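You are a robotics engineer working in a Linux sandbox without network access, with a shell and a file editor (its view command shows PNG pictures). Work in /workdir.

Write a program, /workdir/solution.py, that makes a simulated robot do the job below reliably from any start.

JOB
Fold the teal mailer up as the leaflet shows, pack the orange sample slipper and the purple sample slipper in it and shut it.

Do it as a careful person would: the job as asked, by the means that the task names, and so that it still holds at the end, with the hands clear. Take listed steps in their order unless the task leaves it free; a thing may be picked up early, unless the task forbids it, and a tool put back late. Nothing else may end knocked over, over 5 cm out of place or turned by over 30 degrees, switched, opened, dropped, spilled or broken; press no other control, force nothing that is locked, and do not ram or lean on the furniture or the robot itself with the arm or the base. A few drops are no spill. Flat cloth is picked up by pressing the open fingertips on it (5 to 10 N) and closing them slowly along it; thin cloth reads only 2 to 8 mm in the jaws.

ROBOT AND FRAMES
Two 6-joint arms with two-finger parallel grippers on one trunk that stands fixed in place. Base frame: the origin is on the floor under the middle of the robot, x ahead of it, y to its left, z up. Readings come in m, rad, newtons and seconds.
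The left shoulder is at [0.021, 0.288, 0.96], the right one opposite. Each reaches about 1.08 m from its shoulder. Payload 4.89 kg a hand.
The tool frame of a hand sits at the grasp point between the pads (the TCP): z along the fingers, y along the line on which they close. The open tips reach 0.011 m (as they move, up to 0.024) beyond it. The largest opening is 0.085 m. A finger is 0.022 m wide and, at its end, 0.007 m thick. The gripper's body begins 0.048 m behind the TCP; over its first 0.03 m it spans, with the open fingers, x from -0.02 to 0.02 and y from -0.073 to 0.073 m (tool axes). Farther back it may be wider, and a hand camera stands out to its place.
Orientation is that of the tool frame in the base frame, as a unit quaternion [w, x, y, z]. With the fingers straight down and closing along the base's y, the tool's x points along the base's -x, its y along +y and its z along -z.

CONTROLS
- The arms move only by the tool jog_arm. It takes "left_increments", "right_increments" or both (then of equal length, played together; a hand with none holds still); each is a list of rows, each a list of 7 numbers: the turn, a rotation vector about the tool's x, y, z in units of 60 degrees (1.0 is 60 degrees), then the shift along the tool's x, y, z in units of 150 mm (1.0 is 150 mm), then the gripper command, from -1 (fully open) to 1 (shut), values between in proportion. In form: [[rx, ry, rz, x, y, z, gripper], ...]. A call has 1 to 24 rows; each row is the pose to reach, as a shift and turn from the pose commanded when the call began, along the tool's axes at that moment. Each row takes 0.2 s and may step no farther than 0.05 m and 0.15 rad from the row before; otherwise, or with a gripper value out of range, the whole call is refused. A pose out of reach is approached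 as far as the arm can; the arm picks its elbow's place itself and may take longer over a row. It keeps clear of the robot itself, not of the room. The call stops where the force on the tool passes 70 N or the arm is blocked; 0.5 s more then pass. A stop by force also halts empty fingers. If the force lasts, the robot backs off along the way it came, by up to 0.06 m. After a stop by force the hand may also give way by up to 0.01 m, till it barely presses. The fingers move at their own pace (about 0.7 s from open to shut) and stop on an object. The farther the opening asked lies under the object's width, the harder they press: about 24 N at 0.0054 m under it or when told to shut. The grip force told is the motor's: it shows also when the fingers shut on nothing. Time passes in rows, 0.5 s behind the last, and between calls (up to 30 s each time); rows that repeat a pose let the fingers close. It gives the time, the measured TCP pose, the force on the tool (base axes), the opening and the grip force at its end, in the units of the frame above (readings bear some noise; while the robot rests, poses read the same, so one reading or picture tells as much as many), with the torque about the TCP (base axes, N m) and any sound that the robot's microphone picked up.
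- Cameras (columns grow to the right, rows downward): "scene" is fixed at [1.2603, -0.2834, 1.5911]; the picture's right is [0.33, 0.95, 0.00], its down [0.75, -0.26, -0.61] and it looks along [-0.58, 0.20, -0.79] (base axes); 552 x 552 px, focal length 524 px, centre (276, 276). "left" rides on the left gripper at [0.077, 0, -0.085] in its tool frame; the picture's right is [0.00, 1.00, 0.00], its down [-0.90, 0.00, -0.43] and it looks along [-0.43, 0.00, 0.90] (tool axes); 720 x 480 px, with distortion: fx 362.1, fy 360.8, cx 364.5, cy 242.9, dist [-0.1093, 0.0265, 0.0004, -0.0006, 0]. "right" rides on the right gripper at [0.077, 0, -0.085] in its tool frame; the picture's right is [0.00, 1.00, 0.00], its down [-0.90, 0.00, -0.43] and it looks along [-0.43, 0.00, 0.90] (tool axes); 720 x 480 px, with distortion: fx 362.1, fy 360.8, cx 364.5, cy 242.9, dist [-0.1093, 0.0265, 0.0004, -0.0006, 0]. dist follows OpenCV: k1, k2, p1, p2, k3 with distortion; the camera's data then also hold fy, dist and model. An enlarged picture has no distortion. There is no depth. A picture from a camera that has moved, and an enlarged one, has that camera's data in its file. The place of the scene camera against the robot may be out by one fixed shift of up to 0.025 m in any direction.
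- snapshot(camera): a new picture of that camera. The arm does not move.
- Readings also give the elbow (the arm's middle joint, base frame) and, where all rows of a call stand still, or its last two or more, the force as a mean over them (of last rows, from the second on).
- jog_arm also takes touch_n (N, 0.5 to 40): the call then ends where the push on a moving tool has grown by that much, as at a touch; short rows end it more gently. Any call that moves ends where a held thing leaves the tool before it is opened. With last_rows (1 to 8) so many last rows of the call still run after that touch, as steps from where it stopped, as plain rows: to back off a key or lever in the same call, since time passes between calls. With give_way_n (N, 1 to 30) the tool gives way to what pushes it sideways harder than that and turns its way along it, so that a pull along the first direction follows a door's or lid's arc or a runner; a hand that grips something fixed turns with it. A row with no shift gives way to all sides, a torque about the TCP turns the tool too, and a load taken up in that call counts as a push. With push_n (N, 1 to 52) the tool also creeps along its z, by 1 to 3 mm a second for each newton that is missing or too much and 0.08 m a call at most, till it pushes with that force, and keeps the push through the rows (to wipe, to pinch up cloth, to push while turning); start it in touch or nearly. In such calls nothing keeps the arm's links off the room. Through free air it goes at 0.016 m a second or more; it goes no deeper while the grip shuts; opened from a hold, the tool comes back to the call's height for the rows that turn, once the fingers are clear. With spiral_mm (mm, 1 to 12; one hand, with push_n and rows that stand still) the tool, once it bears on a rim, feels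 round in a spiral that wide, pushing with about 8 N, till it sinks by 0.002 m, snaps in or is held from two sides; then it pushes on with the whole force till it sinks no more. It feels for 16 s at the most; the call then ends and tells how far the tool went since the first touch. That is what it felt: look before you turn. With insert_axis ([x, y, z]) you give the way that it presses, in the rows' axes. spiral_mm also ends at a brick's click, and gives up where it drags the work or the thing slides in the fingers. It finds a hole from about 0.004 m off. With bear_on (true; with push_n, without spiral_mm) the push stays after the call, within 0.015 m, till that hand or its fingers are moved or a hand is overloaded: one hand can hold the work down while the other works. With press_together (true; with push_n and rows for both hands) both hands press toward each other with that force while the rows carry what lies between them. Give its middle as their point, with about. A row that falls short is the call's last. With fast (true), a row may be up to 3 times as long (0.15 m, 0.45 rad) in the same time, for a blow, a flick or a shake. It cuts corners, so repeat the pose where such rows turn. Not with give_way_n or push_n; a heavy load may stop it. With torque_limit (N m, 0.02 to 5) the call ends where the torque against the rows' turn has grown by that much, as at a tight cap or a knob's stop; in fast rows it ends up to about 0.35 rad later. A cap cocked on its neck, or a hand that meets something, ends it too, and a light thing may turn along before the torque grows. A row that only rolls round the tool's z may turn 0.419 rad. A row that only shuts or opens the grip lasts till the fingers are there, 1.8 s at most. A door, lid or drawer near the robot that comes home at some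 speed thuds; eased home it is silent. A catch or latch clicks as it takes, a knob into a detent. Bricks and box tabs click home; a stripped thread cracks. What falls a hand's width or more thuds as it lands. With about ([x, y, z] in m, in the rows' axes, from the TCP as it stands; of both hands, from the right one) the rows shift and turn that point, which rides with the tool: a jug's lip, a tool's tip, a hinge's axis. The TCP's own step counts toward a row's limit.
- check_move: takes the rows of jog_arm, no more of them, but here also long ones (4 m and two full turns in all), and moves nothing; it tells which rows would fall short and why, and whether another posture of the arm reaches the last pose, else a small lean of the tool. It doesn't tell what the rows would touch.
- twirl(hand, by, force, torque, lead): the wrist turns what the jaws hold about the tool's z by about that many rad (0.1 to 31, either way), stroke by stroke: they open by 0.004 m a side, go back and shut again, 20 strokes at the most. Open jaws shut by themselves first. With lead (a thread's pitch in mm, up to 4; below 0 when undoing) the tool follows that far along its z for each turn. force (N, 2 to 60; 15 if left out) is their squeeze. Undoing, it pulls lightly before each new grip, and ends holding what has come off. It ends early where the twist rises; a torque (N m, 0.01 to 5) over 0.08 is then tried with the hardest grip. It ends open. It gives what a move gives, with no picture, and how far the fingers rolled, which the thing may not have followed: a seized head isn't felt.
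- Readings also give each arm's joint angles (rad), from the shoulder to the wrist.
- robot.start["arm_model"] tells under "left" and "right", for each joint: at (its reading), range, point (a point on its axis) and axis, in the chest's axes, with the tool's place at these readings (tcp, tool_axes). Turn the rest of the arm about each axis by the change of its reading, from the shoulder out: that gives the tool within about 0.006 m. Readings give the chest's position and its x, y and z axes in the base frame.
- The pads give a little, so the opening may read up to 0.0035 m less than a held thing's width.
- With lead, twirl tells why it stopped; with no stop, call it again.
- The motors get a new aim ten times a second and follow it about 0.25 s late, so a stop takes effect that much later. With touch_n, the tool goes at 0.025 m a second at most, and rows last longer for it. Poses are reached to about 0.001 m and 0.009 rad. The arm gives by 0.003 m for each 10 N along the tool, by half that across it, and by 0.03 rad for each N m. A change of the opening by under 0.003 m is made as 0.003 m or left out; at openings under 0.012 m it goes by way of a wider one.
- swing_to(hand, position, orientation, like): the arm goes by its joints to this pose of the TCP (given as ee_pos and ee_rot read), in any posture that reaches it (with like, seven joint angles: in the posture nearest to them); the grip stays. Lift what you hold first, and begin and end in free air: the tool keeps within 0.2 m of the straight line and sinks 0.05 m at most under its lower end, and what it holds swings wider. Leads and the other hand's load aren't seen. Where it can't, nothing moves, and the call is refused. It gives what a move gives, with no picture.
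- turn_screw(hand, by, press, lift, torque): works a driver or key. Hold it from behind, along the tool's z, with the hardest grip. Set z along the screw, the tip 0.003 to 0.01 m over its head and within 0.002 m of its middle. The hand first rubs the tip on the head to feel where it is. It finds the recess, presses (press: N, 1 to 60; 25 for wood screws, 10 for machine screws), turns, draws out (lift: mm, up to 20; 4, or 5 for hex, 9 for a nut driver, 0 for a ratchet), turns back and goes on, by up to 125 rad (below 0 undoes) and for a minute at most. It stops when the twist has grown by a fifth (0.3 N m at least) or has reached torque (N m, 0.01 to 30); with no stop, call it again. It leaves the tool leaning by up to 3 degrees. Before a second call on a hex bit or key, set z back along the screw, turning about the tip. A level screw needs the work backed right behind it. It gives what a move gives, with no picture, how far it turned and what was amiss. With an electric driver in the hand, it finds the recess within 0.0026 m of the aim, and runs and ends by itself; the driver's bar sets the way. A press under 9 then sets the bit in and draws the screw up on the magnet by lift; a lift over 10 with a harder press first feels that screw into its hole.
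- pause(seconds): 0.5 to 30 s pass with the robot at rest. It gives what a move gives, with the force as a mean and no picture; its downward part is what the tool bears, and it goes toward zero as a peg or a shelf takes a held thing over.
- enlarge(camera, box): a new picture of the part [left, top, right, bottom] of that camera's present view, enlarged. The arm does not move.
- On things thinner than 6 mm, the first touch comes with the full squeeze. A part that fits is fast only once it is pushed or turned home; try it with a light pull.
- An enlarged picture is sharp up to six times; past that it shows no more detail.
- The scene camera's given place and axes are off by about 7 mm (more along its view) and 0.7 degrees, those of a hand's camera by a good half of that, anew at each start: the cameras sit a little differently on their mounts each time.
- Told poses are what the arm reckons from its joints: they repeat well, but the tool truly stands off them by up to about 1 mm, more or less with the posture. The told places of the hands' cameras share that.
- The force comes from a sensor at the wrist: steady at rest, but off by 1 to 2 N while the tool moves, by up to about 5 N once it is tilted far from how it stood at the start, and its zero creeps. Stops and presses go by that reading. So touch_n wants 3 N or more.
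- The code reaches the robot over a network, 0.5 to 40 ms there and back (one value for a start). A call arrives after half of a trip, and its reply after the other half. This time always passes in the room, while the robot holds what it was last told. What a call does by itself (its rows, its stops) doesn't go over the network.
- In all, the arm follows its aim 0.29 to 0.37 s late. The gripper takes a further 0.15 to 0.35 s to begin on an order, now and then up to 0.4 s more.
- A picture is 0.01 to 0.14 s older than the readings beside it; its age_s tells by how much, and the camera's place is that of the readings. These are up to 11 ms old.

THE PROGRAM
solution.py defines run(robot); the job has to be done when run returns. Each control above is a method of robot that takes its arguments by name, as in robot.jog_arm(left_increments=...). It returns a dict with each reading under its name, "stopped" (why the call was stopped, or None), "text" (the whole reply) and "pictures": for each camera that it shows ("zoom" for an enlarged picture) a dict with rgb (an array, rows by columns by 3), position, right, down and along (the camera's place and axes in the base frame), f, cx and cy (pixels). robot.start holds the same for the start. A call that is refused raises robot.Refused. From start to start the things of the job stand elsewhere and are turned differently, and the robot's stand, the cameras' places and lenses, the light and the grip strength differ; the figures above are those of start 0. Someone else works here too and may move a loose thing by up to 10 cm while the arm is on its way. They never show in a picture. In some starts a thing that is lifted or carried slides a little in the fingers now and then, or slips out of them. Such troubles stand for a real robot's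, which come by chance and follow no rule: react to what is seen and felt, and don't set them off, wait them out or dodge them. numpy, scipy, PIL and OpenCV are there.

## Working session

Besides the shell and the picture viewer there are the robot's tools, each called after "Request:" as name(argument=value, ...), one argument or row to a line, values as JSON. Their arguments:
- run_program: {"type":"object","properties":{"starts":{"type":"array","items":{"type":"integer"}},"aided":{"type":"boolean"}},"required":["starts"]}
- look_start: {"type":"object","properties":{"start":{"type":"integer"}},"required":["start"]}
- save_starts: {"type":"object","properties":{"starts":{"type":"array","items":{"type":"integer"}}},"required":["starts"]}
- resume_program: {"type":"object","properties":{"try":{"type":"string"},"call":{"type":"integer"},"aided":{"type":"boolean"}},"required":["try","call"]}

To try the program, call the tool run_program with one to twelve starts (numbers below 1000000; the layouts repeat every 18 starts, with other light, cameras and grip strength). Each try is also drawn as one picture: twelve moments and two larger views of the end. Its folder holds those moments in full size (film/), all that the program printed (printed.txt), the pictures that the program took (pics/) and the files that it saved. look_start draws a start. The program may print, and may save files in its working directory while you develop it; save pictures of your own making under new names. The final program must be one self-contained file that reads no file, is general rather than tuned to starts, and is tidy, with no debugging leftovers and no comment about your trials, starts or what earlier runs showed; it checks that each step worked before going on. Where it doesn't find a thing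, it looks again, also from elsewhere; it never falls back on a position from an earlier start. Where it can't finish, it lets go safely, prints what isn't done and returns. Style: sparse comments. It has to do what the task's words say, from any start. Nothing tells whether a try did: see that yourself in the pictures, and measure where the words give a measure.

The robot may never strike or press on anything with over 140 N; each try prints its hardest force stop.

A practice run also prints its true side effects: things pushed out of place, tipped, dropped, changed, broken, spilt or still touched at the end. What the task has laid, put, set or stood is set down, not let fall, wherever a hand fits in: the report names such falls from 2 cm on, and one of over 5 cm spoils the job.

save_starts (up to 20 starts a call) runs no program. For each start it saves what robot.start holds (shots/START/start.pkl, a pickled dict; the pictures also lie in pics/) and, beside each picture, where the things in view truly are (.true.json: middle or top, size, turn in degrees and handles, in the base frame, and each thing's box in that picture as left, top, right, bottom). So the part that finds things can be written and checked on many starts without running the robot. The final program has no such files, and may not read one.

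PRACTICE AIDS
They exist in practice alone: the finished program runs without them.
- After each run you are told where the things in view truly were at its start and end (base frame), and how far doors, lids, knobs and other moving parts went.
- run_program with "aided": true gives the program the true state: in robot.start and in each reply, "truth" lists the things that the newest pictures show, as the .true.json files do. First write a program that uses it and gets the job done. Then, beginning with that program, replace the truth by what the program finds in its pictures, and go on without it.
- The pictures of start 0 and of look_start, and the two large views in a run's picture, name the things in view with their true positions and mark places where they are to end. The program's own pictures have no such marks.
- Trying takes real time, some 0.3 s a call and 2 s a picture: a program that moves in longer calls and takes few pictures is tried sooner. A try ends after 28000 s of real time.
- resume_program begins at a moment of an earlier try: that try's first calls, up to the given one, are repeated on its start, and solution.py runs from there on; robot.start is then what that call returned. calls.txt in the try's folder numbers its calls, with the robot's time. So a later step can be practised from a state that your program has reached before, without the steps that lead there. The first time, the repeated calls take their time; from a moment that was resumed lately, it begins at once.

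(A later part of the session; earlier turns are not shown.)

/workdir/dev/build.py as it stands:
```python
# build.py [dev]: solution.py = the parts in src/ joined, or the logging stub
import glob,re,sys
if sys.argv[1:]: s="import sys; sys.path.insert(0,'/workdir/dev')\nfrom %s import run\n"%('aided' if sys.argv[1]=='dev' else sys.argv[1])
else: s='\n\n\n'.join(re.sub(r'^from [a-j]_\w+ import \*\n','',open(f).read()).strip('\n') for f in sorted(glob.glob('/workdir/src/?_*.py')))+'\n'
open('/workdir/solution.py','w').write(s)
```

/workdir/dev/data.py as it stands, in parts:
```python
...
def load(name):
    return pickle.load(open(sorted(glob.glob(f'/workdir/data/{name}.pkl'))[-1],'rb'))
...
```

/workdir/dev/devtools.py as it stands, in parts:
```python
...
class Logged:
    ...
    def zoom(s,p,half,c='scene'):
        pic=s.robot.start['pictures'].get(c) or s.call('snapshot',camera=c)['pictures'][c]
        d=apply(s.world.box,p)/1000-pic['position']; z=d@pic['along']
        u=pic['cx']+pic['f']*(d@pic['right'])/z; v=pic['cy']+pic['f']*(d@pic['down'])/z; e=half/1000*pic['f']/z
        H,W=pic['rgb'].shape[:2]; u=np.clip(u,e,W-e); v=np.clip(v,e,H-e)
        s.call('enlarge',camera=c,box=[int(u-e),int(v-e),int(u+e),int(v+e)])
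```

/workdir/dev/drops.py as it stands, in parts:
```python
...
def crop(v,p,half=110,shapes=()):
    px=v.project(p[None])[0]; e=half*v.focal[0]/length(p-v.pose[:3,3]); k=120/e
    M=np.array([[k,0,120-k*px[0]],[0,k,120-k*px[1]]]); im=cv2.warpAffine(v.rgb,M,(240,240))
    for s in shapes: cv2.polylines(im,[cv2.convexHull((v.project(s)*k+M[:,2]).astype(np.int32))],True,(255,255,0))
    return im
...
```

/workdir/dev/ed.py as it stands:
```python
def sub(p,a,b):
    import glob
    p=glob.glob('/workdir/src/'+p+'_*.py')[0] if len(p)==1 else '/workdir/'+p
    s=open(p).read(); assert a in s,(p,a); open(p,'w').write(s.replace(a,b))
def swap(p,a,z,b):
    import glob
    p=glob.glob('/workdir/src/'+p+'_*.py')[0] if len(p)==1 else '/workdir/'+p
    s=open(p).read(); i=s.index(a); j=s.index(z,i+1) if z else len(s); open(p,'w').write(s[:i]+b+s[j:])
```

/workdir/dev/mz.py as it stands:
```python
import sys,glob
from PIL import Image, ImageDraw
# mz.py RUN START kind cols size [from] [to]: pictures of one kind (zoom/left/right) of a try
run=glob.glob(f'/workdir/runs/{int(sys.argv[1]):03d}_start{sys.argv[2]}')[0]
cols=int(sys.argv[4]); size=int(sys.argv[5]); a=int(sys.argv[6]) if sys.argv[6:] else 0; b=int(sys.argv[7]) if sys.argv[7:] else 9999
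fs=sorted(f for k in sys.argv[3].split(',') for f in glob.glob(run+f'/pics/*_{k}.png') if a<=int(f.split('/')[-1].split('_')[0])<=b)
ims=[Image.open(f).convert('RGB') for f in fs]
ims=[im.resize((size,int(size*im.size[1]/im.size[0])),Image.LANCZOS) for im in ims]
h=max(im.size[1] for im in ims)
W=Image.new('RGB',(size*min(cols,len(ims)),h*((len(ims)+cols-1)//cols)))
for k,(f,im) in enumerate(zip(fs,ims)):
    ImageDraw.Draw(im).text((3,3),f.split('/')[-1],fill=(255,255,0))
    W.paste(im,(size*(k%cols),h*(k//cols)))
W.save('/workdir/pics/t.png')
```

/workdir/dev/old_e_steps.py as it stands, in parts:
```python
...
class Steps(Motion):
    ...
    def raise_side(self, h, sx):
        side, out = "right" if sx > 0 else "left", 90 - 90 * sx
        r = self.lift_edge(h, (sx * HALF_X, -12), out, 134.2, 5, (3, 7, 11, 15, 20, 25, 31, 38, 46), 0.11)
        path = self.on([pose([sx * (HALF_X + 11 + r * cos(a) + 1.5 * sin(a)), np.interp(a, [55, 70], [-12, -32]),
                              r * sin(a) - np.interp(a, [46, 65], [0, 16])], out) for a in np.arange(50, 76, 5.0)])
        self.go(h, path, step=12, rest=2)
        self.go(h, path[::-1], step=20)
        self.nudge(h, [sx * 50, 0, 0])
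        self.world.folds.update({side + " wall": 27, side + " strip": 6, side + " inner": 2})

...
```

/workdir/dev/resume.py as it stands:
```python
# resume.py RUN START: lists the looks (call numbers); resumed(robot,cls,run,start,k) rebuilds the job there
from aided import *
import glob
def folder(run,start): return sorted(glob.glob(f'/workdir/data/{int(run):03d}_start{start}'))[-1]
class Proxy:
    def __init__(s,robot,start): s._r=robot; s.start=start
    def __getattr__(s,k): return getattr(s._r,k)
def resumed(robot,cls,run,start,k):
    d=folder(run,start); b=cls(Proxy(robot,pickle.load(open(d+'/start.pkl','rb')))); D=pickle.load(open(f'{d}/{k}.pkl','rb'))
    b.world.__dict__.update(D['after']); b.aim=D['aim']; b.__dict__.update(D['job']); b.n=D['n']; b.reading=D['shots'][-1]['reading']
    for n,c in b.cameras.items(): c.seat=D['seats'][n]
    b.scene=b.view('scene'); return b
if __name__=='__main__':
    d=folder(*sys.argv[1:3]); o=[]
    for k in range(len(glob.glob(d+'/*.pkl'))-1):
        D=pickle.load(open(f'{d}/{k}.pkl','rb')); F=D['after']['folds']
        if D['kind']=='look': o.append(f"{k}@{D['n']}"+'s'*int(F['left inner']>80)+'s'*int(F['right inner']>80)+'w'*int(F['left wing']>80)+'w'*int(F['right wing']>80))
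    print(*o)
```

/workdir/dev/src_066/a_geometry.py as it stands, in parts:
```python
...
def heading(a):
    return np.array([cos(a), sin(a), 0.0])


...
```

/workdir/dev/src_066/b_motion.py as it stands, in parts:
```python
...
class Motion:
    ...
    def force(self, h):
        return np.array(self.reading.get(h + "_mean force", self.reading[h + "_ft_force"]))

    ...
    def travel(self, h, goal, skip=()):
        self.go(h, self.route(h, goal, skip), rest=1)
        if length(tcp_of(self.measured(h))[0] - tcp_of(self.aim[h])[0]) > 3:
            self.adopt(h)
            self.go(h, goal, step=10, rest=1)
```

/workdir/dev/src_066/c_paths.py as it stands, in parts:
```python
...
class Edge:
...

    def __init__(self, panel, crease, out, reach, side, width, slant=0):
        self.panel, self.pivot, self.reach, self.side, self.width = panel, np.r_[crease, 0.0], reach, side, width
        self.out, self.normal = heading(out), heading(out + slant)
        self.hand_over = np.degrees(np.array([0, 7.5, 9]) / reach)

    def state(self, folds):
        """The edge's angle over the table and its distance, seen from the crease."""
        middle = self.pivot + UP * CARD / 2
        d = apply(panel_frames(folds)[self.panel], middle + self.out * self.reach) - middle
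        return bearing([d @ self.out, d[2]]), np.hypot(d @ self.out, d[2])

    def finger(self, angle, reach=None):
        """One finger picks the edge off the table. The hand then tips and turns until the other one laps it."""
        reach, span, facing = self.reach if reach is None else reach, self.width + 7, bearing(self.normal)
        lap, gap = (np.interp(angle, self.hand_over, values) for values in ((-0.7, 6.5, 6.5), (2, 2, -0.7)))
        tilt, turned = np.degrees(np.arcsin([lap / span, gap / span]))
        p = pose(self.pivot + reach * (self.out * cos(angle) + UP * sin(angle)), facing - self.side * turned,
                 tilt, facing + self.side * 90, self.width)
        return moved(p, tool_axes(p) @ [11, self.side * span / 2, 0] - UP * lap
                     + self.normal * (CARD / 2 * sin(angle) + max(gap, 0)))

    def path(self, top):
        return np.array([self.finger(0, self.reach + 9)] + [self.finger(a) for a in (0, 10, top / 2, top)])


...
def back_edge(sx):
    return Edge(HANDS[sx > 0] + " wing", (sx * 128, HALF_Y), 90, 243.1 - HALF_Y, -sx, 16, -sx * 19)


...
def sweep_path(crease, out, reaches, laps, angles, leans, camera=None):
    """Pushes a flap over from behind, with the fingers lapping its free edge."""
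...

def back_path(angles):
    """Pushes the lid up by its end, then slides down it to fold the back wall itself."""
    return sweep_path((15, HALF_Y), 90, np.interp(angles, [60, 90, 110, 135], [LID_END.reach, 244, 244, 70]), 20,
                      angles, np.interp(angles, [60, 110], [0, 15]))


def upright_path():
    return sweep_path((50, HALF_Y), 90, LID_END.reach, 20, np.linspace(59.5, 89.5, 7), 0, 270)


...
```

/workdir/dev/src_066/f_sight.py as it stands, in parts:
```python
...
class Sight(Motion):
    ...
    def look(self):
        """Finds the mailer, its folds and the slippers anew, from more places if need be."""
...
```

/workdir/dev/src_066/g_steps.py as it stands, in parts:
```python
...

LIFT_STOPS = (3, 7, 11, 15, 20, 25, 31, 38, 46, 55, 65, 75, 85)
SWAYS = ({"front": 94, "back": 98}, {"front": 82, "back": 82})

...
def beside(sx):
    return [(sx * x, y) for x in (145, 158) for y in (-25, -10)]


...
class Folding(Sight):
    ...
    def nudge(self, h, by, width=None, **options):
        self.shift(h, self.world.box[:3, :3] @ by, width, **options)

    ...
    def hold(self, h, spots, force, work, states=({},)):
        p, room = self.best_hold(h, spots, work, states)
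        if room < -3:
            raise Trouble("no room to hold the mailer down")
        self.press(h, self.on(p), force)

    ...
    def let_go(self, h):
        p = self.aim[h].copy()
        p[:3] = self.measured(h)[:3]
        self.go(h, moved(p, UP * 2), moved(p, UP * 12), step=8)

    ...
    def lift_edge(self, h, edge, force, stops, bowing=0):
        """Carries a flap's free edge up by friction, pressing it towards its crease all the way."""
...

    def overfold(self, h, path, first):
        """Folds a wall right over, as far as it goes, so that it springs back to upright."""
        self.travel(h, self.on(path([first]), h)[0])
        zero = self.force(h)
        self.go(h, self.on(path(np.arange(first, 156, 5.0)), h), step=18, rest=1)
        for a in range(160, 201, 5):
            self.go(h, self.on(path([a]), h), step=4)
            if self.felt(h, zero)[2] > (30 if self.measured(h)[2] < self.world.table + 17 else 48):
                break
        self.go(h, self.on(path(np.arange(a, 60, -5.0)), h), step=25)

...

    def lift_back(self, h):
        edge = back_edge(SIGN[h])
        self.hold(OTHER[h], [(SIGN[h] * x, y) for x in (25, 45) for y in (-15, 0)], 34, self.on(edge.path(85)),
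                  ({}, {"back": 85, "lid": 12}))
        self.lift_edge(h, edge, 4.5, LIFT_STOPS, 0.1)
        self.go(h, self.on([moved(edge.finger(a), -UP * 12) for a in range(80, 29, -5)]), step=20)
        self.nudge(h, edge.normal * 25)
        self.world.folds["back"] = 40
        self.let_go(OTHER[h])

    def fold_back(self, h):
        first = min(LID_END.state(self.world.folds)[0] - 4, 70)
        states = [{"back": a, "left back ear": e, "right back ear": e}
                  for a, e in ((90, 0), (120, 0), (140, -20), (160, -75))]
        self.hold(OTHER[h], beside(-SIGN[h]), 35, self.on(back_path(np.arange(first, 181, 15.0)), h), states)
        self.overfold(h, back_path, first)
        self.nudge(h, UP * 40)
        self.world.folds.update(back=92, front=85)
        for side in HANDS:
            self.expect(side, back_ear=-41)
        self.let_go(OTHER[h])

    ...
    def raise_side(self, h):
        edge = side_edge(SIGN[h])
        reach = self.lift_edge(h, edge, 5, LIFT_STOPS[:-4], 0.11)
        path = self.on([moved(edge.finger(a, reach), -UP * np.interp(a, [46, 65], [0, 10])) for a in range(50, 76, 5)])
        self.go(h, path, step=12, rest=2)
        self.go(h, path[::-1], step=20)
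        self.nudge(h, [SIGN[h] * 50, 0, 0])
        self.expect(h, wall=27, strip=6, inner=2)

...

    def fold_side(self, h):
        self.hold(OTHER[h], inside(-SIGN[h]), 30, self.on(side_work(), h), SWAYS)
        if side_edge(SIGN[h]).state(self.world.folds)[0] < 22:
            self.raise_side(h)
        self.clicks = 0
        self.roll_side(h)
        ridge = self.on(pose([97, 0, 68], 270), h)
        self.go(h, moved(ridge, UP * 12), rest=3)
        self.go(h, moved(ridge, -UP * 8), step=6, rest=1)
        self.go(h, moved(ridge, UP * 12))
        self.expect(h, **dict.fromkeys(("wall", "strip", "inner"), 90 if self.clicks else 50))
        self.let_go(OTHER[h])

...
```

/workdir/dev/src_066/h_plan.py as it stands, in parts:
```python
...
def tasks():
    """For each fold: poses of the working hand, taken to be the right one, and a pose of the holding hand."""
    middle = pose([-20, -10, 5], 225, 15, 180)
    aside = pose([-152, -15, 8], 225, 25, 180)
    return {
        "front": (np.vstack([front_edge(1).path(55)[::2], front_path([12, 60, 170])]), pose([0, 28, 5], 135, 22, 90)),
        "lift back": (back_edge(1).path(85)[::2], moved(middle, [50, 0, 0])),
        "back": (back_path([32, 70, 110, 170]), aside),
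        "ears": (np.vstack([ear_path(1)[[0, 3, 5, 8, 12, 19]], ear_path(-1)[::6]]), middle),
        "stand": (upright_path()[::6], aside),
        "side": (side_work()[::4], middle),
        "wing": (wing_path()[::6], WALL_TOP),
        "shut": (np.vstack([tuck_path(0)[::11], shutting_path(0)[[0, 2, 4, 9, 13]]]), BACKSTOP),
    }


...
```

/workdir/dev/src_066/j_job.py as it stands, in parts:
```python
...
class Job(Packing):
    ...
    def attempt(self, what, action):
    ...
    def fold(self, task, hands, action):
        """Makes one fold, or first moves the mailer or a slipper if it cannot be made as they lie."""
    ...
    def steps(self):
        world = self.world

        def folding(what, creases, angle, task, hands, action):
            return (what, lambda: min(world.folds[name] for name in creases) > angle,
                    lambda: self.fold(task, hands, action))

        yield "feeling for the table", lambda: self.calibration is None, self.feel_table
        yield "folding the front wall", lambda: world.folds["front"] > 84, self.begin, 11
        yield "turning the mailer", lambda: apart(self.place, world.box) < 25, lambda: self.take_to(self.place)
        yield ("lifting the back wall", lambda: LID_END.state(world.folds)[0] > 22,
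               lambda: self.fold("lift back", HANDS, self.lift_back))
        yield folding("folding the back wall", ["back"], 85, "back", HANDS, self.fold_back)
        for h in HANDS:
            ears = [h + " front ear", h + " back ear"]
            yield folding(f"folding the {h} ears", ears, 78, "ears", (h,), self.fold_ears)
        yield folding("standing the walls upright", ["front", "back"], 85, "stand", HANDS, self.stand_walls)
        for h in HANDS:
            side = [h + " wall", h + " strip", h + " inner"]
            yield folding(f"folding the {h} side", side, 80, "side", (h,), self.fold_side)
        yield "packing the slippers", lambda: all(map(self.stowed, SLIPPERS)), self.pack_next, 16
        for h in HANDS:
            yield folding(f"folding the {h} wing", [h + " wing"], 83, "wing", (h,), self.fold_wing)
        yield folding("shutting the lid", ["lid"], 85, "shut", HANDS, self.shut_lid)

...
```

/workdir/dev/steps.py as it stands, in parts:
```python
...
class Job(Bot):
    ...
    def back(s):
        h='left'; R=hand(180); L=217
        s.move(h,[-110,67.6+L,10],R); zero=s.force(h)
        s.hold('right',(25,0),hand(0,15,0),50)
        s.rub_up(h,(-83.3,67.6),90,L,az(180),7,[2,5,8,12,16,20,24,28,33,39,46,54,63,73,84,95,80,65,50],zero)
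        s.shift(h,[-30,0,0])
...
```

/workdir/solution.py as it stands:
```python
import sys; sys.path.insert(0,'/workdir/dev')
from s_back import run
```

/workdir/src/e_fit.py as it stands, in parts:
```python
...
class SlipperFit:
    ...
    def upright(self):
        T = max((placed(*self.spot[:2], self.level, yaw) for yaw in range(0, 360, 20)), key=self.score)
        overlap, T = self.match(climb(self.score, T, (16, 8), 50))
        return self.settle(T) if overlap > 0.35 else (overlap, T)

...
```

```bash
cd /workdir
cat > dev/a.py <<'EOF'
from ed import *
swap('c','def back_path','def upright_path','''def lid_path(first):
    """Raises the lid by its end, far enough for the hand to pass down behind it to the back wall's edge."""
    rising = np.linspace(first, 72, 10)
    return sweep_path((15, HALF_Y), 90, np.r_[np.interp(rising, [30, 60, 72], [LID_END.reach, 245, 235]), 179, 150, 105, 88],
                      20, np.r_[rising, 87, 86, 50, 22], np.r_[np.interp(rising, [45, 72], [0, 30]), [30] * 4])


def back_path(angles):
    return sweep_path((15, HALF_Y), 90, WALL, np.interp(angles, [100, 135], [10, 15]), angles,
                      np.interp(angles, [80, 120], [30, 15]))


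''')
sub('g','''    def overfold(self, h, path, first):
        """Folds a wall right over, as far as it goes, so that it springs back to upright."""
        self.travel(h, self.on(path([first]), h)[0])
        zero = self.force(h)
        self.go(h, self.on(path(np.arange(first, 156, 5.0)), h), step=18, rest=1)
''','''    def overfold(self, h, path, first, lead_in=()):
        """Folds a wall right over, as far as it goes, so that it springs back to upright."""
        way = self.on([*lead_in, *path(np.arange(first, 156, 5.0))], h)
        self.travel(h, way[0])
        zero = self.force(h)
        self.go(h, way, step=18, rest=1)
''')
sub('g','''        first = min(LID_END.state(self.world.folds)[0] - 4, 70)
''','''        lead_in = lid_path(min(LID_END.state(self.world.folds)[0] - 4, 60))
        work = self.on([*lead_in, *back_path(np.arange(25, 181, 15.0))], h)
''')
sub('g','''        self.hold(OTHER[h], beside(-SIGN[h]), 35, self.on(back_path(np.arange(first, 181, 15.0)), h), states)
        self.overfold(h, back_path, first)
''','''        self.hold(OTHER[h], beside(-SIGN[h]), 40, work, states)
        self.overfold(h, back_path, 25, lead_in)
''')
sub('h','''(back_path([32, 70, 110, 170]), aside)''','''(np.vstack([lid_path(32)[[0, 9, 13]], back_path([110, 170])]), aside)''')
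EOF
cd dev && python3 a.py && cat > s_back.py <<'EOF'
from resume import *
import json
C=json.load(open('/workdir/dev/back.json'))
class J(Watched):
    fine=False
    def overfold(s,*a):
        s.fine=C['fine']
        try: super().overfold(*a)
        finally: s.fine=False
    def go(s,h,*path,**o):
        if s.fine and o.get('step')==18:
            P=np.vstack(path); cuts=[0,4,7,10,11,12,13,14,15,17,20,24,28,32,36,len(P)]
            for a,b in zip(cuts[:-1],cuts[1:]):
                super().go(h,P[a:b],**o)
                if b in (10,11,14,20): s.zoom([0,100,110],200)
            return False
        return super().go(h,*path,**o)
def run(robot):
    b=resumed(robot,J,*C['at'])
    try: b.attempt('back',lambda: b.fold('back',HANDS,b.fold_back)); b.look()
    except Exception: log(traceback.format_exc())
EOF
echo '{"at":[67,122,9],"fine":true}' > back.json; cd ..; python3 dev/resume.py 67 122; python3 dev/resume.py 67 119; python3 dev/build.py s_back
```

```text
2@29 4@48 6@87 7@99 9@134 11@172ww 12@188ww 13@204ww 14@220ww 15@236ww 17@271ww
2@29 4@46 6@81 7@93 9@127 11@152 13@172 15@191 17@210 19@263s 21@315ss
```

Request:
resume_program(
  try="067_start122",
  call=134,
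  aided=true,
)

```text
start 122: the program ran to its end; ended at 287 s after 44 calls; force stops 0; side effects: none; picture: runs/068_start122/film.png
truly, at the start (base frame, m): teal mailer middle [0.732, 0.121, 0.741], turned 14.0 degrees; orange sample slipper middle [0.388, 0.255, 0.761], turned 83.0 degrees; teal mailer inside top [0.731, 0.125, 0.743], turned 14.0 degrees; purple sample slipper middle [1.028, 0.281, 0.761], turned -6.0 degrees; teal mailer left front ear middle [0.632, -0.006, 0.741], turned to -0.0 degrees (shut 90.0, open 0.0); teal mailer left inner wall middle [0.534, 0.071, 0.741], turned to 0.0 degrees (shut 90.0, open 0.0); teal mailer left wall top middle [0.568, 0.08, 0.741], turned to 0.0 degrees (shut 90.0, open 0.0); teal mailer left outer wall middle [0.603, 0.089, 0.741], turned to 0.0 degrees (shut 90.0, open 0.0); mailer leaflet middle [0.715, 0.627, 0.873], turned 3.0 degrees; teal mailer front wall middle [0.756, 0.024, 0.741], turned to 0.0 degrees (shut 90.0, open 0.0); teal mailer tuck flap middle [0.662, 0.405, 0.741], turned to -0.0 degrees (shut 90.0, open 0.0); teal mailer left lid wing middle [0.574, 0.287, 0.741], turned to 0.0 degrees (shut 90.0, open 0.0); teal mailer left back ear middle [0.585, 0.186, 0.741], turned to 0.0 degrees (shut 90.0, open 0.0); teal mailer lid middle [0.685, 0.313, 0.741], turned to -0.0 degrees (shut 90.0, open 0.0); teal mailer back wall middle [0.708, 0.218, 0.741], turned to -0.0 degrees (shut 90.0, open 0.0); teal mailer right lid wing middle [0.795, 0.342, 0.741], turned to 0.0 degrees (shut 90.0, open 0.0)
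truly, at the end (base frame, m): teal mailer middle [0.476, 0.093, 0.742], turned -92.0 degrees; orange sample slipper middle [0.316, 0.349, 0.761], turned 6.0 degrees; teal mailer inside top [0.48, 0.093, 0.743], turned -92.0 degrees; purple sample slipper middle [1.028, 0.281, 0.761], turned -6.0 degrees; teal mailer tuck flap middle [0.458, 0.093, 0.946], turned to 1.1 degrees (shut 90.0, open 0.0); teal mailer right lid wing middle [0.501, -0.022, 0.865], turned to -0.1 degrees (shut 90.0, open 0.0); teal mailer left lid wing middle [0.507, 0.206, 0.865], turned to 0.1 degrees (shut 90.0, open 0.0); teal mailer lid middle [0.505, 0.092, 0.864], turned to 24.2 degrees (shut 90.0, open 0.0); teal mailer left front ear middle [0.388, 0.216, 0.77], turned to -41.3 degrees (shut 90.0, open 0.0); teal mailer right front ear middle [0.382, -0.025, 0.77], turned to -41.3 degrees (shut 90.0, open 0.0); teal mailer right back ear middle [0.551, -0.034, 0.774], turned to -26.7 degrees (shut 90.0, open 0.0); teal mailer front wall middle [0.405, 0.095, 0.774], turned to 82.9 degrees (shut 90.0, open 0.0); teal mailer right wall top middle [0.472, -0.076, 0.741], turned to -0.0 degrees (shut 90.0, open 0.0); teal mailer right inner wall middle [0.471, -0.112, 0.741], turned to -0.0 degrees (shut 90.0, open 0.0); teal mailer right outer wall middle [0.473, -0.04, 0.741], turned to -0.0 degrees (shut 90.0, open 0.0); teal mailer left back ear middle [0.558, 0.215, 0.774], turned to -26.7 degrees (shut 90.0, open 0.0)
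truly, parts that move: teal mailer left front ear turns from 90 (shut) to 0 (open) degrees: -0 at the start, -78.9 to -0 on the way, -41.3 at the end; teal mailer left inner wall turns from 90 (shut) to 0 (open) degrees: 0 at the start, 0 to 0 on the way, 0 at the end; teal mailer left wall top turns from 90 (shut) to 0 (open) degrees: 0 at the start, 0 to 1.7 on the way, 0.2 at the end; teal mailer left outer wall turns from 90 (shut) to 0 (open) degrees: 0 at the start, -0.1 to 1.9 on the way, -0 at the end; teal mailer front wall turns from 90 (shut) to 0 (open) degrees: 0 at the start, 0 to 162 on the way, 82.9 at the end; teal mailer tuck flap turns from 90 (shut) to 0 (open) degrees: -0 at the start, -0 to 1.5 on the way, 1.1 at the end; teal mailer left lid wing turns from 90 (shut) to 0 (open) degrees: 0 at the start, 0 to 0.1 on the way, 0.1 at the end; teal mailer left back ear turns from 90 (shut) to 0 (open) degrees: 0 at the start, -45.5 to 0.1 on the way, -26.7 at the end
```

```bash
cd /workdir && dev/l.sh 68 122 0 999 'view<|^truth' | cut -c1-200; python3 dev/mz.py 68 122 zoom 4 380
```

```text
 MOVED teal mailer [732 121 741 14] -> [482 94 742 -90]
 MOVED orange sample slipper [388 255 761 83] -> [316 349 761 6]
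STEP back at call 135
#136 travel L[-157.8 -24.9 17] f[0.6 -0.6 0.1] w0 F=90 B=10 Lid=16 lfe=-41 rfe=-41
confirm0 sup 0.95/568 apart 0.2 true 1.2
#140 nudge L[-157.8 -24.9 7.7] f[2.8 -4.9 29.9] w0
#141 nudge L[-157.8 -24.9 7.5] f[2.4 -4.9 45.3] w0
#142 nudge L[-157.7 -24.9 7.5] f[2.6 -0.6 35.7] w0
#143 travel (l f[3 -1 36]) R[15.2 319.7 62.2] f[-0.1 -0.1 0.9] w0
#144 overfold (l f[3 -0 36]) R[15.4 282.2 130.5] f[0.2 0.5 0.2] w0 B=17 Lid=26
#145 overfold (l f[3 -1 36]) R[15.5 219.8 179.7] f[-0.5 0.7 -0.7] w0 B=26 Lid=37
#146 overfold (l f[3 -1 36]) R[15.5 144.6 200.9] f[0.2 -0.4 -1.2] w0 B=36 Lid=49
#147 zoom enlarge scene
#148 overfold (l f[2 -1 36]) R[15 86.7 154.9] f[0.8 0.9 0.6] w0 B=34 Lid=76
#149 zoom enlarge scene
#150 overfold (l f[3 -1 35]) R[14.5 87.5 126.3] f[0.2 -0.1 0.7] w0 B=21 Lid=94
#151 overfold (l f[2 -1 36]) R[14.9 135.9 58.1] f[1 1.2 0.8] w0 Lid=74
#152 overfold (l f[2 -1 36]) R[14.3 149 10.1] f[-0.1 0.2 0.1] w0 B=16 Lid=61
#153 zoom enlarge scene
#154 overfold (l f[2 -1 36]) R[14.6 131.2 13.1] f[-0.2 2.7 -0.7] w0 B=25 Lid=59
#155 overfold (l f[3 -1 36]) R[14.8 126.4 23.5] f[0.3 3.4 -1.8] w0 B=33 Lid=51 | BOX [0.8 -1.7 3.5] -0.4 tilt 1
#156 overfold (l f[4 -1 36]) R[14.8 116.3 35.9] f[0.8 5.1 -1.8] w0 B=41 Lid=48 lO=2 lT=2 | BOX [1.7 -4.7 8.5] -1.4 tilt 3
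#157 zoom enlarge scene
#158 overfold (l f[5 -2 36]) R[15.4 98 47] f[-0.2 4.3 -1.1] w0 B=60 | BOX [1.7 -5.7 6.5] -1.4 tilt 3
#159 overfold (l f[5 -0 36]) R[15.3 79.8 51.4] f[1.4 3 -1.1] w0 B=81 | BOX [1.7 -6.7 3.5] -2.4 tilt 2
#160 overfold (l f[5 -1 36]) R[14.9 61.7 49.2] f[1.9 3.6 1.3] w0 B=101 | BOX [1.7 -6.7 1.5] -2.4
#161 overfold (l f[5 -1 36]) R[14.3 47.4 39.7] f[0.7 1.8 2.6] w0 B=120
#162 overfold (l f[5 -0 36]) R[13.9 36.7 28.2] f[-1.3 5.5 14.5] w0 F=83 B=139 Lid=27 lbe=-4 rbe=-4 | BOX [1.7 -6.7 0.5] -2.4
#163 overfold (l f[5 -0 36]) R[14 35.2 26.3] f[0.2 3.9 19.6] w0 B=142 Lid=22 lbe=-10 rbe=-10
#164 overfold (l f[5 -0 35]) R[14 33.9 24.4] f[0.5 3.8 25.4] w0 B=144 Lid=18 lbe=-16 rbe=-16
#165 overfold (l f[5 0 35]) R[14.1 33.2 22.6] f[1.7 4.1 29.5] w0 B=147 Lid=14 lbe=-22 rbe=-22
#166 overfold (l f[5 0 35]) R[13.7 32.4 20.7] f[3.5 1.9 36.4] w0 B=149 Lid=10 lbe=-28 rbe=-28
#167 overfold (l f[5 1 34]) R[13.5 32.5 19.1] f[3.7 2.3 40.6] w0 B=151 Lid=7 lbe=-35 rbe=-35
#168 overfold (l f[5 1 34]) R[13.4 32.3 16.3] f[4.3 -0.5 46.4] w0 B=154 lbe=-46 rbe=-46
#169 overfold (l f[5 -1 36]) R[14.7 97 47.2] f[-0.1 -0.5 -0.2] w0 B=96 Lid=24 lbe=-27 rbe=-27 | BOX [1.7 -6.7 1.5] -2.4
#170 overfold (l f[5 -0 36]) R[14.6 101.6 44.8] f[-0 -0.7 -1.1] w0
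#171 nudge (l f[5 0 36]) R[14.7 101.4 84.6] f[-0.7 -0.8 -0.5] w0
#172 let_go L[-156.7 -24.9 19.6] f[0.6 -0.1 -0.3] w0
#173 travel R[143.7 -28.2 336] f[0.2 -0.8 -0.5] w72
#174 travel R[169.5 -63.3 370.6] f[-0.5 -1.1 0.7] w85
#175 travel L[-148.8 -98.1 371.4] f[-0.5 -0.3 -0.3] w85
LOOK1 (476,94,740.5,-92) err [-0.9 -0.1] 0.3 sup 0.85/607 F:83 B:96 Lid:21/24 Tk:-6/1 lfe:-41 lbe:-27 rfe:-40 rbe:-26 rW:-4/-0 p[-2 2 1]3
```

```bash
cd /workdir
cp -r src dev/src_068; cp dev/src_066/*.py src/
cat > dev/a.py <<'EOF'
from ed import *
sub('c','''side, width, slant=0):''','''side, width, slant=0, lap=6.5):''')
sub('c','''        self.out, self.normal = heading(out), heading(out + slant)
        self.hand_over = np.degrees(np.array([0, 7.5, 9]) / reach)
''','''        self.out, self.normal, self.lap = heading(out), heading(out + slant), lap
        self.hand_over = np.degrees(np.array([0, lap + 1, lap + 2.5]) / reach)
''')
sub('c','((-0.7, 6.5, 6.5), (2, 2, -0.7))','((-0.7, self.lap, self.lap), (2, 2, -0.7))')
sub('c','''(sx * 128, HALF_Y), 90, 243.1 - HALF_Y, -sx, 16, -sx * 19)''','''(sx * 132, HALF_Y), 90, 241.7 - HALF_Y, -sx, 26, -sx * 19, 11)''')
swap('c','def back_path','def upright_path','''def back_path(angles):
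    """Pushes the lid up by its end, then slides down it to fold the back wall itself."""
    return sweep_path((15, HALF_Y), 90, np.interp(angles, [20, 60, 105, 135], [255, 258, 258, 70]),
                      np.interp(angles, [105, 135], [30, 20]), angles, np.interp(angles, [40, 90], [0, 15]))


''')
swap('g','    def lift_back','    def fold_back','''    def lift_back(self, h):
        """Raises the back wall by a wing. The finger eases off early, or the lid's crease would give way instead."""
        edge = back_edge(SIGN[h])
        self.hold(OTHER[h], [(SIGN[h] * x, y) for x in (25, 45) for y in (-15, 0)], 34, self.on(edge.path(85)),
                  ({}, {"back": 85, "lid": 12}))
        reach = self.lift_edge(h, edge, 4.5, (5, 8, 11))
        path = self.on([edge.finger(a, reach + np.interp(a, [11, 25, 60], [0, 2, 3])) for a in range(15, 86, 5)])
        self.go(h, path, step=10)
        self.go(h, path[:2:-1], step=20)
        self.nudge(h, edge.normal * 25)
        self.world.folds["back"] = 35
        self.let_go(OTHER[h])

''')
EOF
cd dev && python3 a.py && cat > s_back.py <<'EOF'
from resume import *
import json
C=json.load(open('/workdir/dev/back.json'))
class J(Watched):
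    def go(s,h,*path,**o):
        who=inspect.stack(0)[1].function
        if C['fine'] and (who,o.get('step')) in (('overfold',18),('lift_back',10)):
            P=np.vstack(path); n=2 if who=='lift_back' else 3
            for a in range(0,len(P),n): super().go(h,P[a:a+n],**o)
            return False
        return super().go(h,*path,**o)
def run(robot):
    b=resumed(robot,J,*C['at'])
    try:
        b.attempt('lift',lambda: b.fold('lift back',HANDS,b.lift_back)); b.look()
        b.attempt('back',lambda: b.fold('back',HANDS,b.fold_back)); b.look()
    except Exception: log(traceback.format_exc())
EOF
echo '{"at":[67,122,7],"fine":true}' > back.json; cd ..; python3 dev/build.py s_back
```

```text
(no output)
```

Request:
resume_program(
  try="067_start122",
  call=99,
  aided=true,
)

```text
start 122: the program ran to its end; ended at 272 s after 65 calls; force stops 0; side effects: none; picture: runs/069_start122/film.png
truly, at the start (base frame, m): teal mailer middle [0.732, 0.121, 0.741], turned 14.0 degrees; orange sample slipper middle [0.388, 0.255, 0.761], turned 83.0 degrees; teal mailer inside top [0.731, 0.125, 0.743], turned 14.0 degrees; purple sample slipper middle [1.028, 0.281, 0.761], turned -6.0 degrees; teal mailer left front ear middle [0.632, -0.006, 0.741], turned to -0.0 degrees (shut 90.0, open 0.0); teal mailer left inner wall middle [0.534, 0.071, 0.741], turned to 0.0 degrees (shut 90.0, open 0.0); teal mailer left wall top middle [0.568, 0.08, 0.741], turned to 0.0 degrees (shut 90.0, open 0.0); teal mailer left outer wall middle [0.603, 0.089, 0.741], turned to 0.0 degrees (shut 90.0, open 0.0); mailer leaflet middle [0.715, 0.627, 0.873], turned 3.0 degrees; teal mailer front wall middle [0.756, 0.024, 0.741], turned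 to 0.0 degrees (shut 90.0, open 0.0); teal mailer tuck flap middle [0.662, 0.405, 0.741], turned to -0.0 degrees (shut 90.0, open 0.0); teal mailer left lid wing middle [0.574, 0.287, 0.741], turned to 0.0 degrees (shut 90.0, open 0.0); teal mailer left back ear middle [0.585, 0.186, 0.741], turned to 0.0 degrees (shut 90.0, open 0.0); teal mailer lid middle [0.685, 0.313, 0.741], turned to -0.0 degrees (shut 90.0, open 0.0); teal mailer back wall middle [0.708, 0.218, 0.741], turned to -0.0 degrees (shut 90.0, open 0.0); teal mailer right lid wing middle [0.795, 0.342, 0.741], turned to 0.0 degrees (shut 90.0, open 0.0)
truly, at the end (base frame, m): teal mailer middle [0.482, 0.094, 0.742], turned -90.0 degrees; orange sample slipper middle [0.316, 0.349, 0.761], turned 6.0 degrees; teal mailer inside top [0.486, 0.094, 0.743], turned -90.0 degrees; purple sample slipper middle [1.028, 0.281, 0.761], turned -6.0 degrees; teal mailer tuck flap middle [0.533, 0.095, 0.967], turned to 1.2 degrees (shut 90.0, open 0.0); teal mailer right lid wing middle [0.541, -0.019, 0.874], turned to 1.0 degrees (shut 90.0, open 0.0); teal mailer left lid wing middle [0.54, 0.208, 0.874], turned to 0.1 degrees (shut 90.0, open 0.0); teal mailer lid middle [0.541, 0.095, 0.872], turned to 0.5 degrees (shut 90.0, open 0.0); teal mailer left front ear middle [0.39, 0.214, 0.77], turned to -41.3 degrees (shut 90.0, open 0.0); teal mailer right front ear middle [0.392, -0.027, 0.77], turned to -41.3 degrees (shut 90.0, open 0.0); teal mailer front wall middle [0.411, 0.094, 0.774], turned to 82.9 degrees (shut 90.0, open 0.0); teal mailer right back ear middle [0.567, -0.027, 0.774], turned to -37.2 degrees (shut 90.0, open 0.0); teal mailer right wall top middle [0.484, -0.075, 0.741],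 turned to -0.0 degrees (shut 90.0, open 0.0); teal mailer right inner wall middle [0.484, -0.11, 0.741], turned to -0.0 degrees (shut 90.0, open 0.0); teal mailer right outer wall middle [0.483, -0.039, 0.741], turned to -0.0 degrees (shut 90.0, open 0.0); teal mailer left wall top middle [0.481, 0.264, 0.742], turned to 0.1 degrees (shut 90.0, open 0.0)
truly, parts that move: teal mailer left front ear turns from 90 (shut) to 0 (open) degrees: -0 at the start, -78.9 to -0 on the way, -41.3 at the end; teal mailer left inner wall turns from 90 (shut) to 0 (open) degrees: 0 at the start, 0 to 0 on the way, 0 at the end; teal mailer left wall top turns from 90 (shut) to 0 (open) degrees: 0 at the start, 0 to 0.3 on the way, 0.1 at the end; teal mailer left outer wall turns from 90 (shut) to 0 (open) degrees: 0 at the start, 0 to 0 on the way, -0 at the end; teal mailer front wall turns from 90 (shut) to 0 (open) degrees: 0 at the start, 0 to 162 on the way, 82.9 at the end; teal mailer tuck flap turns from 90 (shut) to 0 (open) degrees: -0 at the start, -0 to 1.5 on the way, 1.2 at the end; teal mailer left lid wing turns from 90 (shut) to 0 (open) degrees: 0 at the start, 0 to 0.1 on the way, 0.1 at the end; teal mailer left back ear turns from 90 (shut) to 0 (open) degrees: 0 at the start, -74.1 to 0.1 on the way, -37.2 at the end
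```

```bash
cd /workdir && dev/l.sh 69 122 0 999 'view<|^truth|travel<|press' | sed 's/(l f[^)]*) //' | cut -c1-160
```

```text
 MOVED teal mailer [732 121 741 14] -> [482 94 742 -90]
 MOVED orange sample slipper [388 255 761 83] -> [316 349 761 6]
STEP lift at call 100
confirm0 sup 0.95/510 apart 0.7 true 1.1
#109 bite R[122.5 265.6 -1] f[0.2 0.1 0.8] w26 F=90 lfe=-41 rfe=-41
#110 bite R[121.2 261.9 -0.6] f[0.7 -0.2 0.4] w26
#111 bite R[120.2 260.7 -1.1] f[0.3 0.1 -0.2] w26
#112 bite R[120.2 259.6 -0.7] f[0 1.2 -0.5] w26
#113 bite R[120 259.4 -0.8] f[1.5 3.3 0.5] w26
#114 lift_edge R[121.3 257.4 7.9] f[0.1 3.5 -1.4] w26 B=3 Lid=2
#115 lift_edge R[121.3 255.8 17.8] f[0.1 4.8 0.5] w26 Lid=4 rW=3
#116 lift_edge R[121.3 254.4 26.3] f[0.4 3.1 -1.5] w26 B=6 rW=5
#117 lift_back R[121.1 247.8 54.6] f[-0.3 1.5 -1.4] w26 B=12 Lid=9 rW=8
#118 lift_back R[121.6 235.9 82.6] f[-1.2 1.4 -1.7] w26 B=19 Lid=12 rW=10
#119 lift_back R[121.3 218.6 107.8] f[0.3 1.7 0.2] w26 B=28
#120 lift_back R[121.5 197.8 130] f[1.1 3.4 -0.5] w26 B=38
#121 lift_back R[121.4 173.2 148.1] f[1.1 2.7 1.7] w26 B=48 rW=13
#122 lift_back R[121.6 145.6 162.6] f[-0.4 3.4 4.9] w27 B=57 rW=16
#123 lift_back R[121.9 115 167.9] f[0.4 1.4 0.5] w26 B=70 Lid=10 rW=13
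#124 lift_back R[121.5 100.1 169.9] f[-0.5 1 -0.6] w26 B=76
#125 lift_back R[121.6 235.2 82.8] f[-0.3 -0.6 -0.2] w26 B=29 rW=4
#126 nudge R[130 259.2 83] f[-0.3 -0.6 -0.2] w26
#127 let_go L[45 1.8 17.1] f[-0.2 -0.2 -0.1] w0
LOOK1 (483,95,740.5,-90) err [-0.5 0.1] 0.1 sup 0.97/709 F:91 B:31 lfe:-42 rfe:-41 rT:3/0 rW:4
STEP back at call 132
confirm2 sup 0.92/521 apart 0.3 true 1.3
#141 overfold R[15.1 287.4 120.6] f[0.5 -0.5 0.4] w0 B=35
#142 overfold R[14.7 241 169.2] f[0.1 -0.2 -0.3] w0 B=48 Lid=3
#143 overfold R[14.5 181.5 204.6] f[0.4 0.7 -0.4] w0 B=61 Lid=6
#144 overfold R[14.7 116.2 223.8] f[0.5 0.9 -0.1] w0 B=75 Lid=8
#145 overfold R[14.8 56.6 225.8] f[-0.7 1.4 0.4] w0 B=90
#146 overfold R[14.6 10.5 181.5] f[0.1 -1.1 2.4] w0 B=105
#147 overfold R[14.7 18.6 84.7] f[-0.7 0.3 0.5] w0 B=123 Lid=6
#148 overfold R[13.9 42.1 33.4] f[1.1 0.8 5.5] w0 B=136
#149 overfold R[13.9 38.2 28.8] f[-0 9.3 18.6] w0 B=142 lbe=-9 rbe=-9
#150 overfold R[13.9 36.8 26.9] f[0.4 6.4 21] w0 B=145 lbe=-16 rbe=-16
#151 overfold R[13.9 35.3 24.9] f[1.1 6.5 25.9] w0 B=148 lbe=-23 rbe=-23
#152 overfold R[13.9 34.1 22.9] f[2.1 5 32.4] w0 B=150 lbe=-30 rbe=-30
#153 overfold R[13.7 32.9 20.9] f[3 0.9 36.6] w0 B=153 lbe=-40 rbe=-40
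#154 overfold R[13.5 31.7 17.1] f[5.7 -1.6 39.3] w0 B=157 Lid=-6 lbe=-55 rbe=-55 rW=2
#155 overfold R[13.6 30 12.9] f[3.8 -3.8 40.9] w0 F=83 B=162 Lid=-12 lbe=-74 rbe=-74
#156 overfold R[14.5 40.2 223.5] f[-0.1 -0.6 0.2] w0 B=99 lbe=-37 rbe=-37
#157 overfold R[14.9 185.1 203.9] f[0.8 -1.4 1.1] w0 B=94
#158 nudge R[14.6 184.5 243.4] f[0.5 -0.4 -0.8] w0
#159 let_go L[-158.3 -9.7 20] f[0.2 -0.2 -0.4] w0
LOOK3 (482,95,740.5,-90) err [-0.8 -0.1] 0.2 sup 0.98/724 F:83 B:94 lfe:-41 lbe:-38 rfe:-40 rbe:-37
```

```bash
cd /workdir
cat > dev/a.py <<'EOF'
from ed import *
sub('c','''        self.out, self.normal, self.lap = heading(out), heading(out + slant), lap
''','''        self.out, self.normal, self.slant, self.lap = heading(out), heading(out + slant), abs(slant), lap
''')
sub('c','''        tilt, turned = np.degrees(np.arcsin([lap / span, gap / span]))
''','''        tilt, turned = np.degrees(np.arcsin([lap / span, gap / span])) - [0, self.slant * sin(angle) ** 2]
''')
sub('c','[105, 135], [30, 20]','[105, 135], [24, 20]')
sub('g','''        reach = self.lift_edge(h, edge, 4.5, (5, 8, 11))
        path = self.on([edge.finger(a, reach + np.interp(a, [11, 25, 60], [0, 2, 3])) for a in range(15, 86, 5)])
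        self.go(h, path, step=10)
        self.go(h, path[:2:-1], step=20)
''','''        reach = self.lift_edge(h, edge, 4.5, (5, 8, 11))
        angles = np.linspace(max(edge.state(self.world.folds)[0], 11), 85, 16)
        path = self.on([edge.finger(a, reach + min((a - angles[0]) / 8, 2)) for a in angles])
        self.go(h, path[1:], step=10)
        self.go(h, path[angles > 27][::-1], step=20)
''')
sub('g','self.world.folds["back"] = 35','self.world.folds["back"] = 30')
sub('g','LID_END.state(self.world.folds)[0] - 4','LID_END.state(self.world.folds)[0] - 3.5')
sub('g','''LIFT_STOPS = (3, 7, 11, 15, 20, 25, 31, 38, 46, 55, 65, 75, 85)
''','')
sub('g','LIFT_STOPS[:-4]','(3, 7, 11, 15, 20, 25, 31, 38, 46)')
sub('j','''        yield ("lifting the back wall", lambda: LID_END.state(world.folds)[0] > 22,
               lambda: self.fold("lift back", HANDS, self.lift_back))
        yield folding("folding the back wall", ["back"], 85, "back", HANDS, self.fold_back)
''','''        yield "folding the back wall", lambda: world.folds["back"] > 85, self.raise_back, 8
''')
sub('j','''    def fold_side(self, h):
''','''    def raise_back(self):
        if LID_END.state(self.world.folds)[0] < 20:
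            self.fold("lift back", HANDS, self.lift_back)
        else:
            self.fold("back", HANDS, self.fold_back)

    def fold_side(self, h):
''')
EOF
cd dev && python3 a.py; cat dry2.py t10.py; grep "STEP\|^take\|LOOK" ../runs/067_start119/log.txt | cut -c1-130 | head -8
```

```text
# kinematic dry run of the whole job: dry2.py [layouts]
from dry import *
from j_job import *
import time,traceback
CORN=pickle.load(open('/workdir/dev/corners.pkl','rb'))
class Dry(Job):
    def who(s): return '<'.join([f.function for f in inspect.stack(0)[2:12] if f.function not in ('play','go','shift','nudge','<lambda>','step','work','<module>','withdraw_both','look','route')][:2])
    def play(s,paths,step=40,degrees=7.5,rest=0,loose=False,**o):
        rows=s.rows(paths,step,degrees); s.calls+=-(-len(next(iter(rows.values())))//24); s.t+=0.2*(len(next(iter(rows.values())))+rest)+0.5
        for h,r in rows.items():
            spare,roll,b=s.arms[h].solve(r); c,rad=b[...,:3],b[...,3]
            m={'spare':spare.min()-5,'roll':173-np.abs(roll).max(),'room':(s.world.room_distance(c)-rad).min()-12,'arms':gap_between(b,s.arms[OTHER[h]].solve(s.aim[OTHER[h]])[2])-4}
            w=s.who()
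            if 'slipper' not in w and 'reach' not in w and 'shove' not in w: m['slipper']=(s.world.slipper_distance(c)-rad).min()+3
            for k,v in m.items():
                if v<0: s.notes[f'{w} {h[0]} {k}']=min(round(v),s.notes.get(f'{w} {h[0]} {k}',0))
            s.aim[h]=r[-1]
    def measured(s,h): return s.aim[h].copy() if hasattr(s,'aim') else super().measured(h)
    def width(s,h): return {0:3,32:35,37:42}.get(s.aim[h][6],s.aim[h][6]) if hasattr(s,'aim') else 85
    def press(s,h,p,force): s.travel(h,moved(p,UP*8)); s.go(h,p)
    def bite(s,h,touch,normal,force): s.travel(h,moved(touch,normal*7+UP*9)); s.go(h,touch); s.f=force+1; s.n=normal@s.world.box[:3,:3]; return None
    def felt(s,h,zero): return s.n*s.f*1.2+UP*s.f*0.6 if zero is None else UP*30
    def best_hold(s,*a):
        p,r=super().best_hold(*a)
        if r<3: s.notes['HOLD '+s.who()]=round(r)
        return p,r
    def view(s,*a): s.pics+=1
    def masked(s,v): return []
    def look(s,*a): s.withdraw_both(); s.views()
    def find_slipper(s,name,v): return s.world.slippers[name]
    def roll_side(s,h): super().roll_side(h); s.clicks=2
    def confirm(s,*a): pass
    def holding(s,h): return True
    def come_free(s): traceback.print_exc(limit=-4); raise SystemError
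    def survey(s,l):
        T=truths(s.i); W=s.world; W.box=true_box(T); W.leaflet=true_leaflet(T['mailer leaflet']); W.corner=CORN[s.i].copy(); W.corner[2,3]=739.5
        W.slippers={c:true_slipper(T[c+' sample slipper']) for c in SLIPPERS}; s.B0=W.box
        s.W=W.corner; W.corner=None; s.play,p=(lambda P,**k:s.aim.update({h:P[h][-1] for h in P})),s.play; s.overview(*l); W.corner=s.W; del s.play; s.round_trip()
    def carry(s,h,grip,stops): s.moves.append(f'C{h[0]}>{stops[-1][0,3]:.0f},{stops[-1][1,3]:.0f},{yaw_of(stops[-1]):.0f}'); super().carry(h,grip,stops)
    def move_slipper(s,name,h,grip,goal,legs):
        s.moves.append(f'{name[0]}{h[0]}({grip[0]:.0f},{length(grip[3:5]):.0f})>{goal[0,3]:.0f},{goal[1,3]:.0f}^{legs[0][5,2]-s.world.table-grip[2]:.0f}'); super().move_slipper(name,h,grip,goal,legs)
if __name__=='__main__':
  for i in [int(a) for a in sys.argv[1:]] or range(18):
    R=FakeRobot(i); R.Refused=KeyError; b=Dry(R); b.i=i; b.calls=b.t=b.pics=0; b.notes={}; b.moves=[]; t=time.time()
    try: print(*b.work()[:1],end="")
    except SystemError: pass
    except Trouble: traceback.print_exc(limit=-4)
    f=lambda B: f'({B[0,3]:.0f},{B[1,3]:.0f},{yaw_of(B):.0f})'
    print(i,f(b.B0),*[f(getattr(b,k)) for k in ('first_place',) if hasattr(b,k)],*b.moves,f'calls {b.calls} pics {b.pics} t {b.t:.0f} cpu {time.time()-t:.0f}',b.notes,flush=True)
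# packing only, from the saved states
from top import *
NC=6 if len(sys.argv)<2 else 3; D=pickle.load(open('packstate.pkl','rb')); ims=[]
class P(Dry):
    def move_slipper(s,name,h,grip,goal,legs): s.paths.append(np.vstack(legs)); super().move_slipper(name,h,grip,goal,legs)
for i in [int(a) for a in sys.argv[1:]] or range(18):
    R=FakeRobot(i); R.Refused=KeyError; b=P(R); b.i=i; b.calls=b.t=b.pics=0; b.notes={}; b.moves=[]; b.paths=[]; t=time.time()
    b.world.__dict__.update(D[i][0]); b.aim=D[i][1]
    try:
        for k in range(6):
            if not all(map(b.world.packed,SLIPPERS)): b.pack_next(); b.look()
    except Trouble as e: b.moves.append(repr(e))
    print(i,*b.moves,round(time.time()-t),b.notes or '',flush=True); ims.append(draw(i,b.world,b.paths,0.25 if len(sys.argv)<2 else 0.35))
while len(ims)%NC: ims.append(ims[0]*0)
cv2.imwrite('/workdir/pics/t.png',np.vstack([np.hstack(ims[k:k+NC]) for k in range(0,len(ims),NC)]))
STEP finding the things at call 0
STEP feeling for the table at call 18
LOOK2 (716,-53,739.0,5) err [-0.7  0.6] 0.3 sup 0.99/626 x2
STEP folding the front wall at call 29
take orange left [31.  0. 17.  8.  0. 90. 64.]
take3 (716,-53,739.0,5) err [-0.7  0.6] 0.3
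LOOK4 (716,-53,739.0,5) err [-0.6  0.6] 0.4 sup 0.99/624
STEP folding the front wall at call 46
```

```bash
cd /workdir && python3 -c "
from PIL import Image
im=Image.open('runs/067_start119/film.png'); im.crop((100,600,1280,1000)).save('pics/t.png')"
```

```text
(no output)
```

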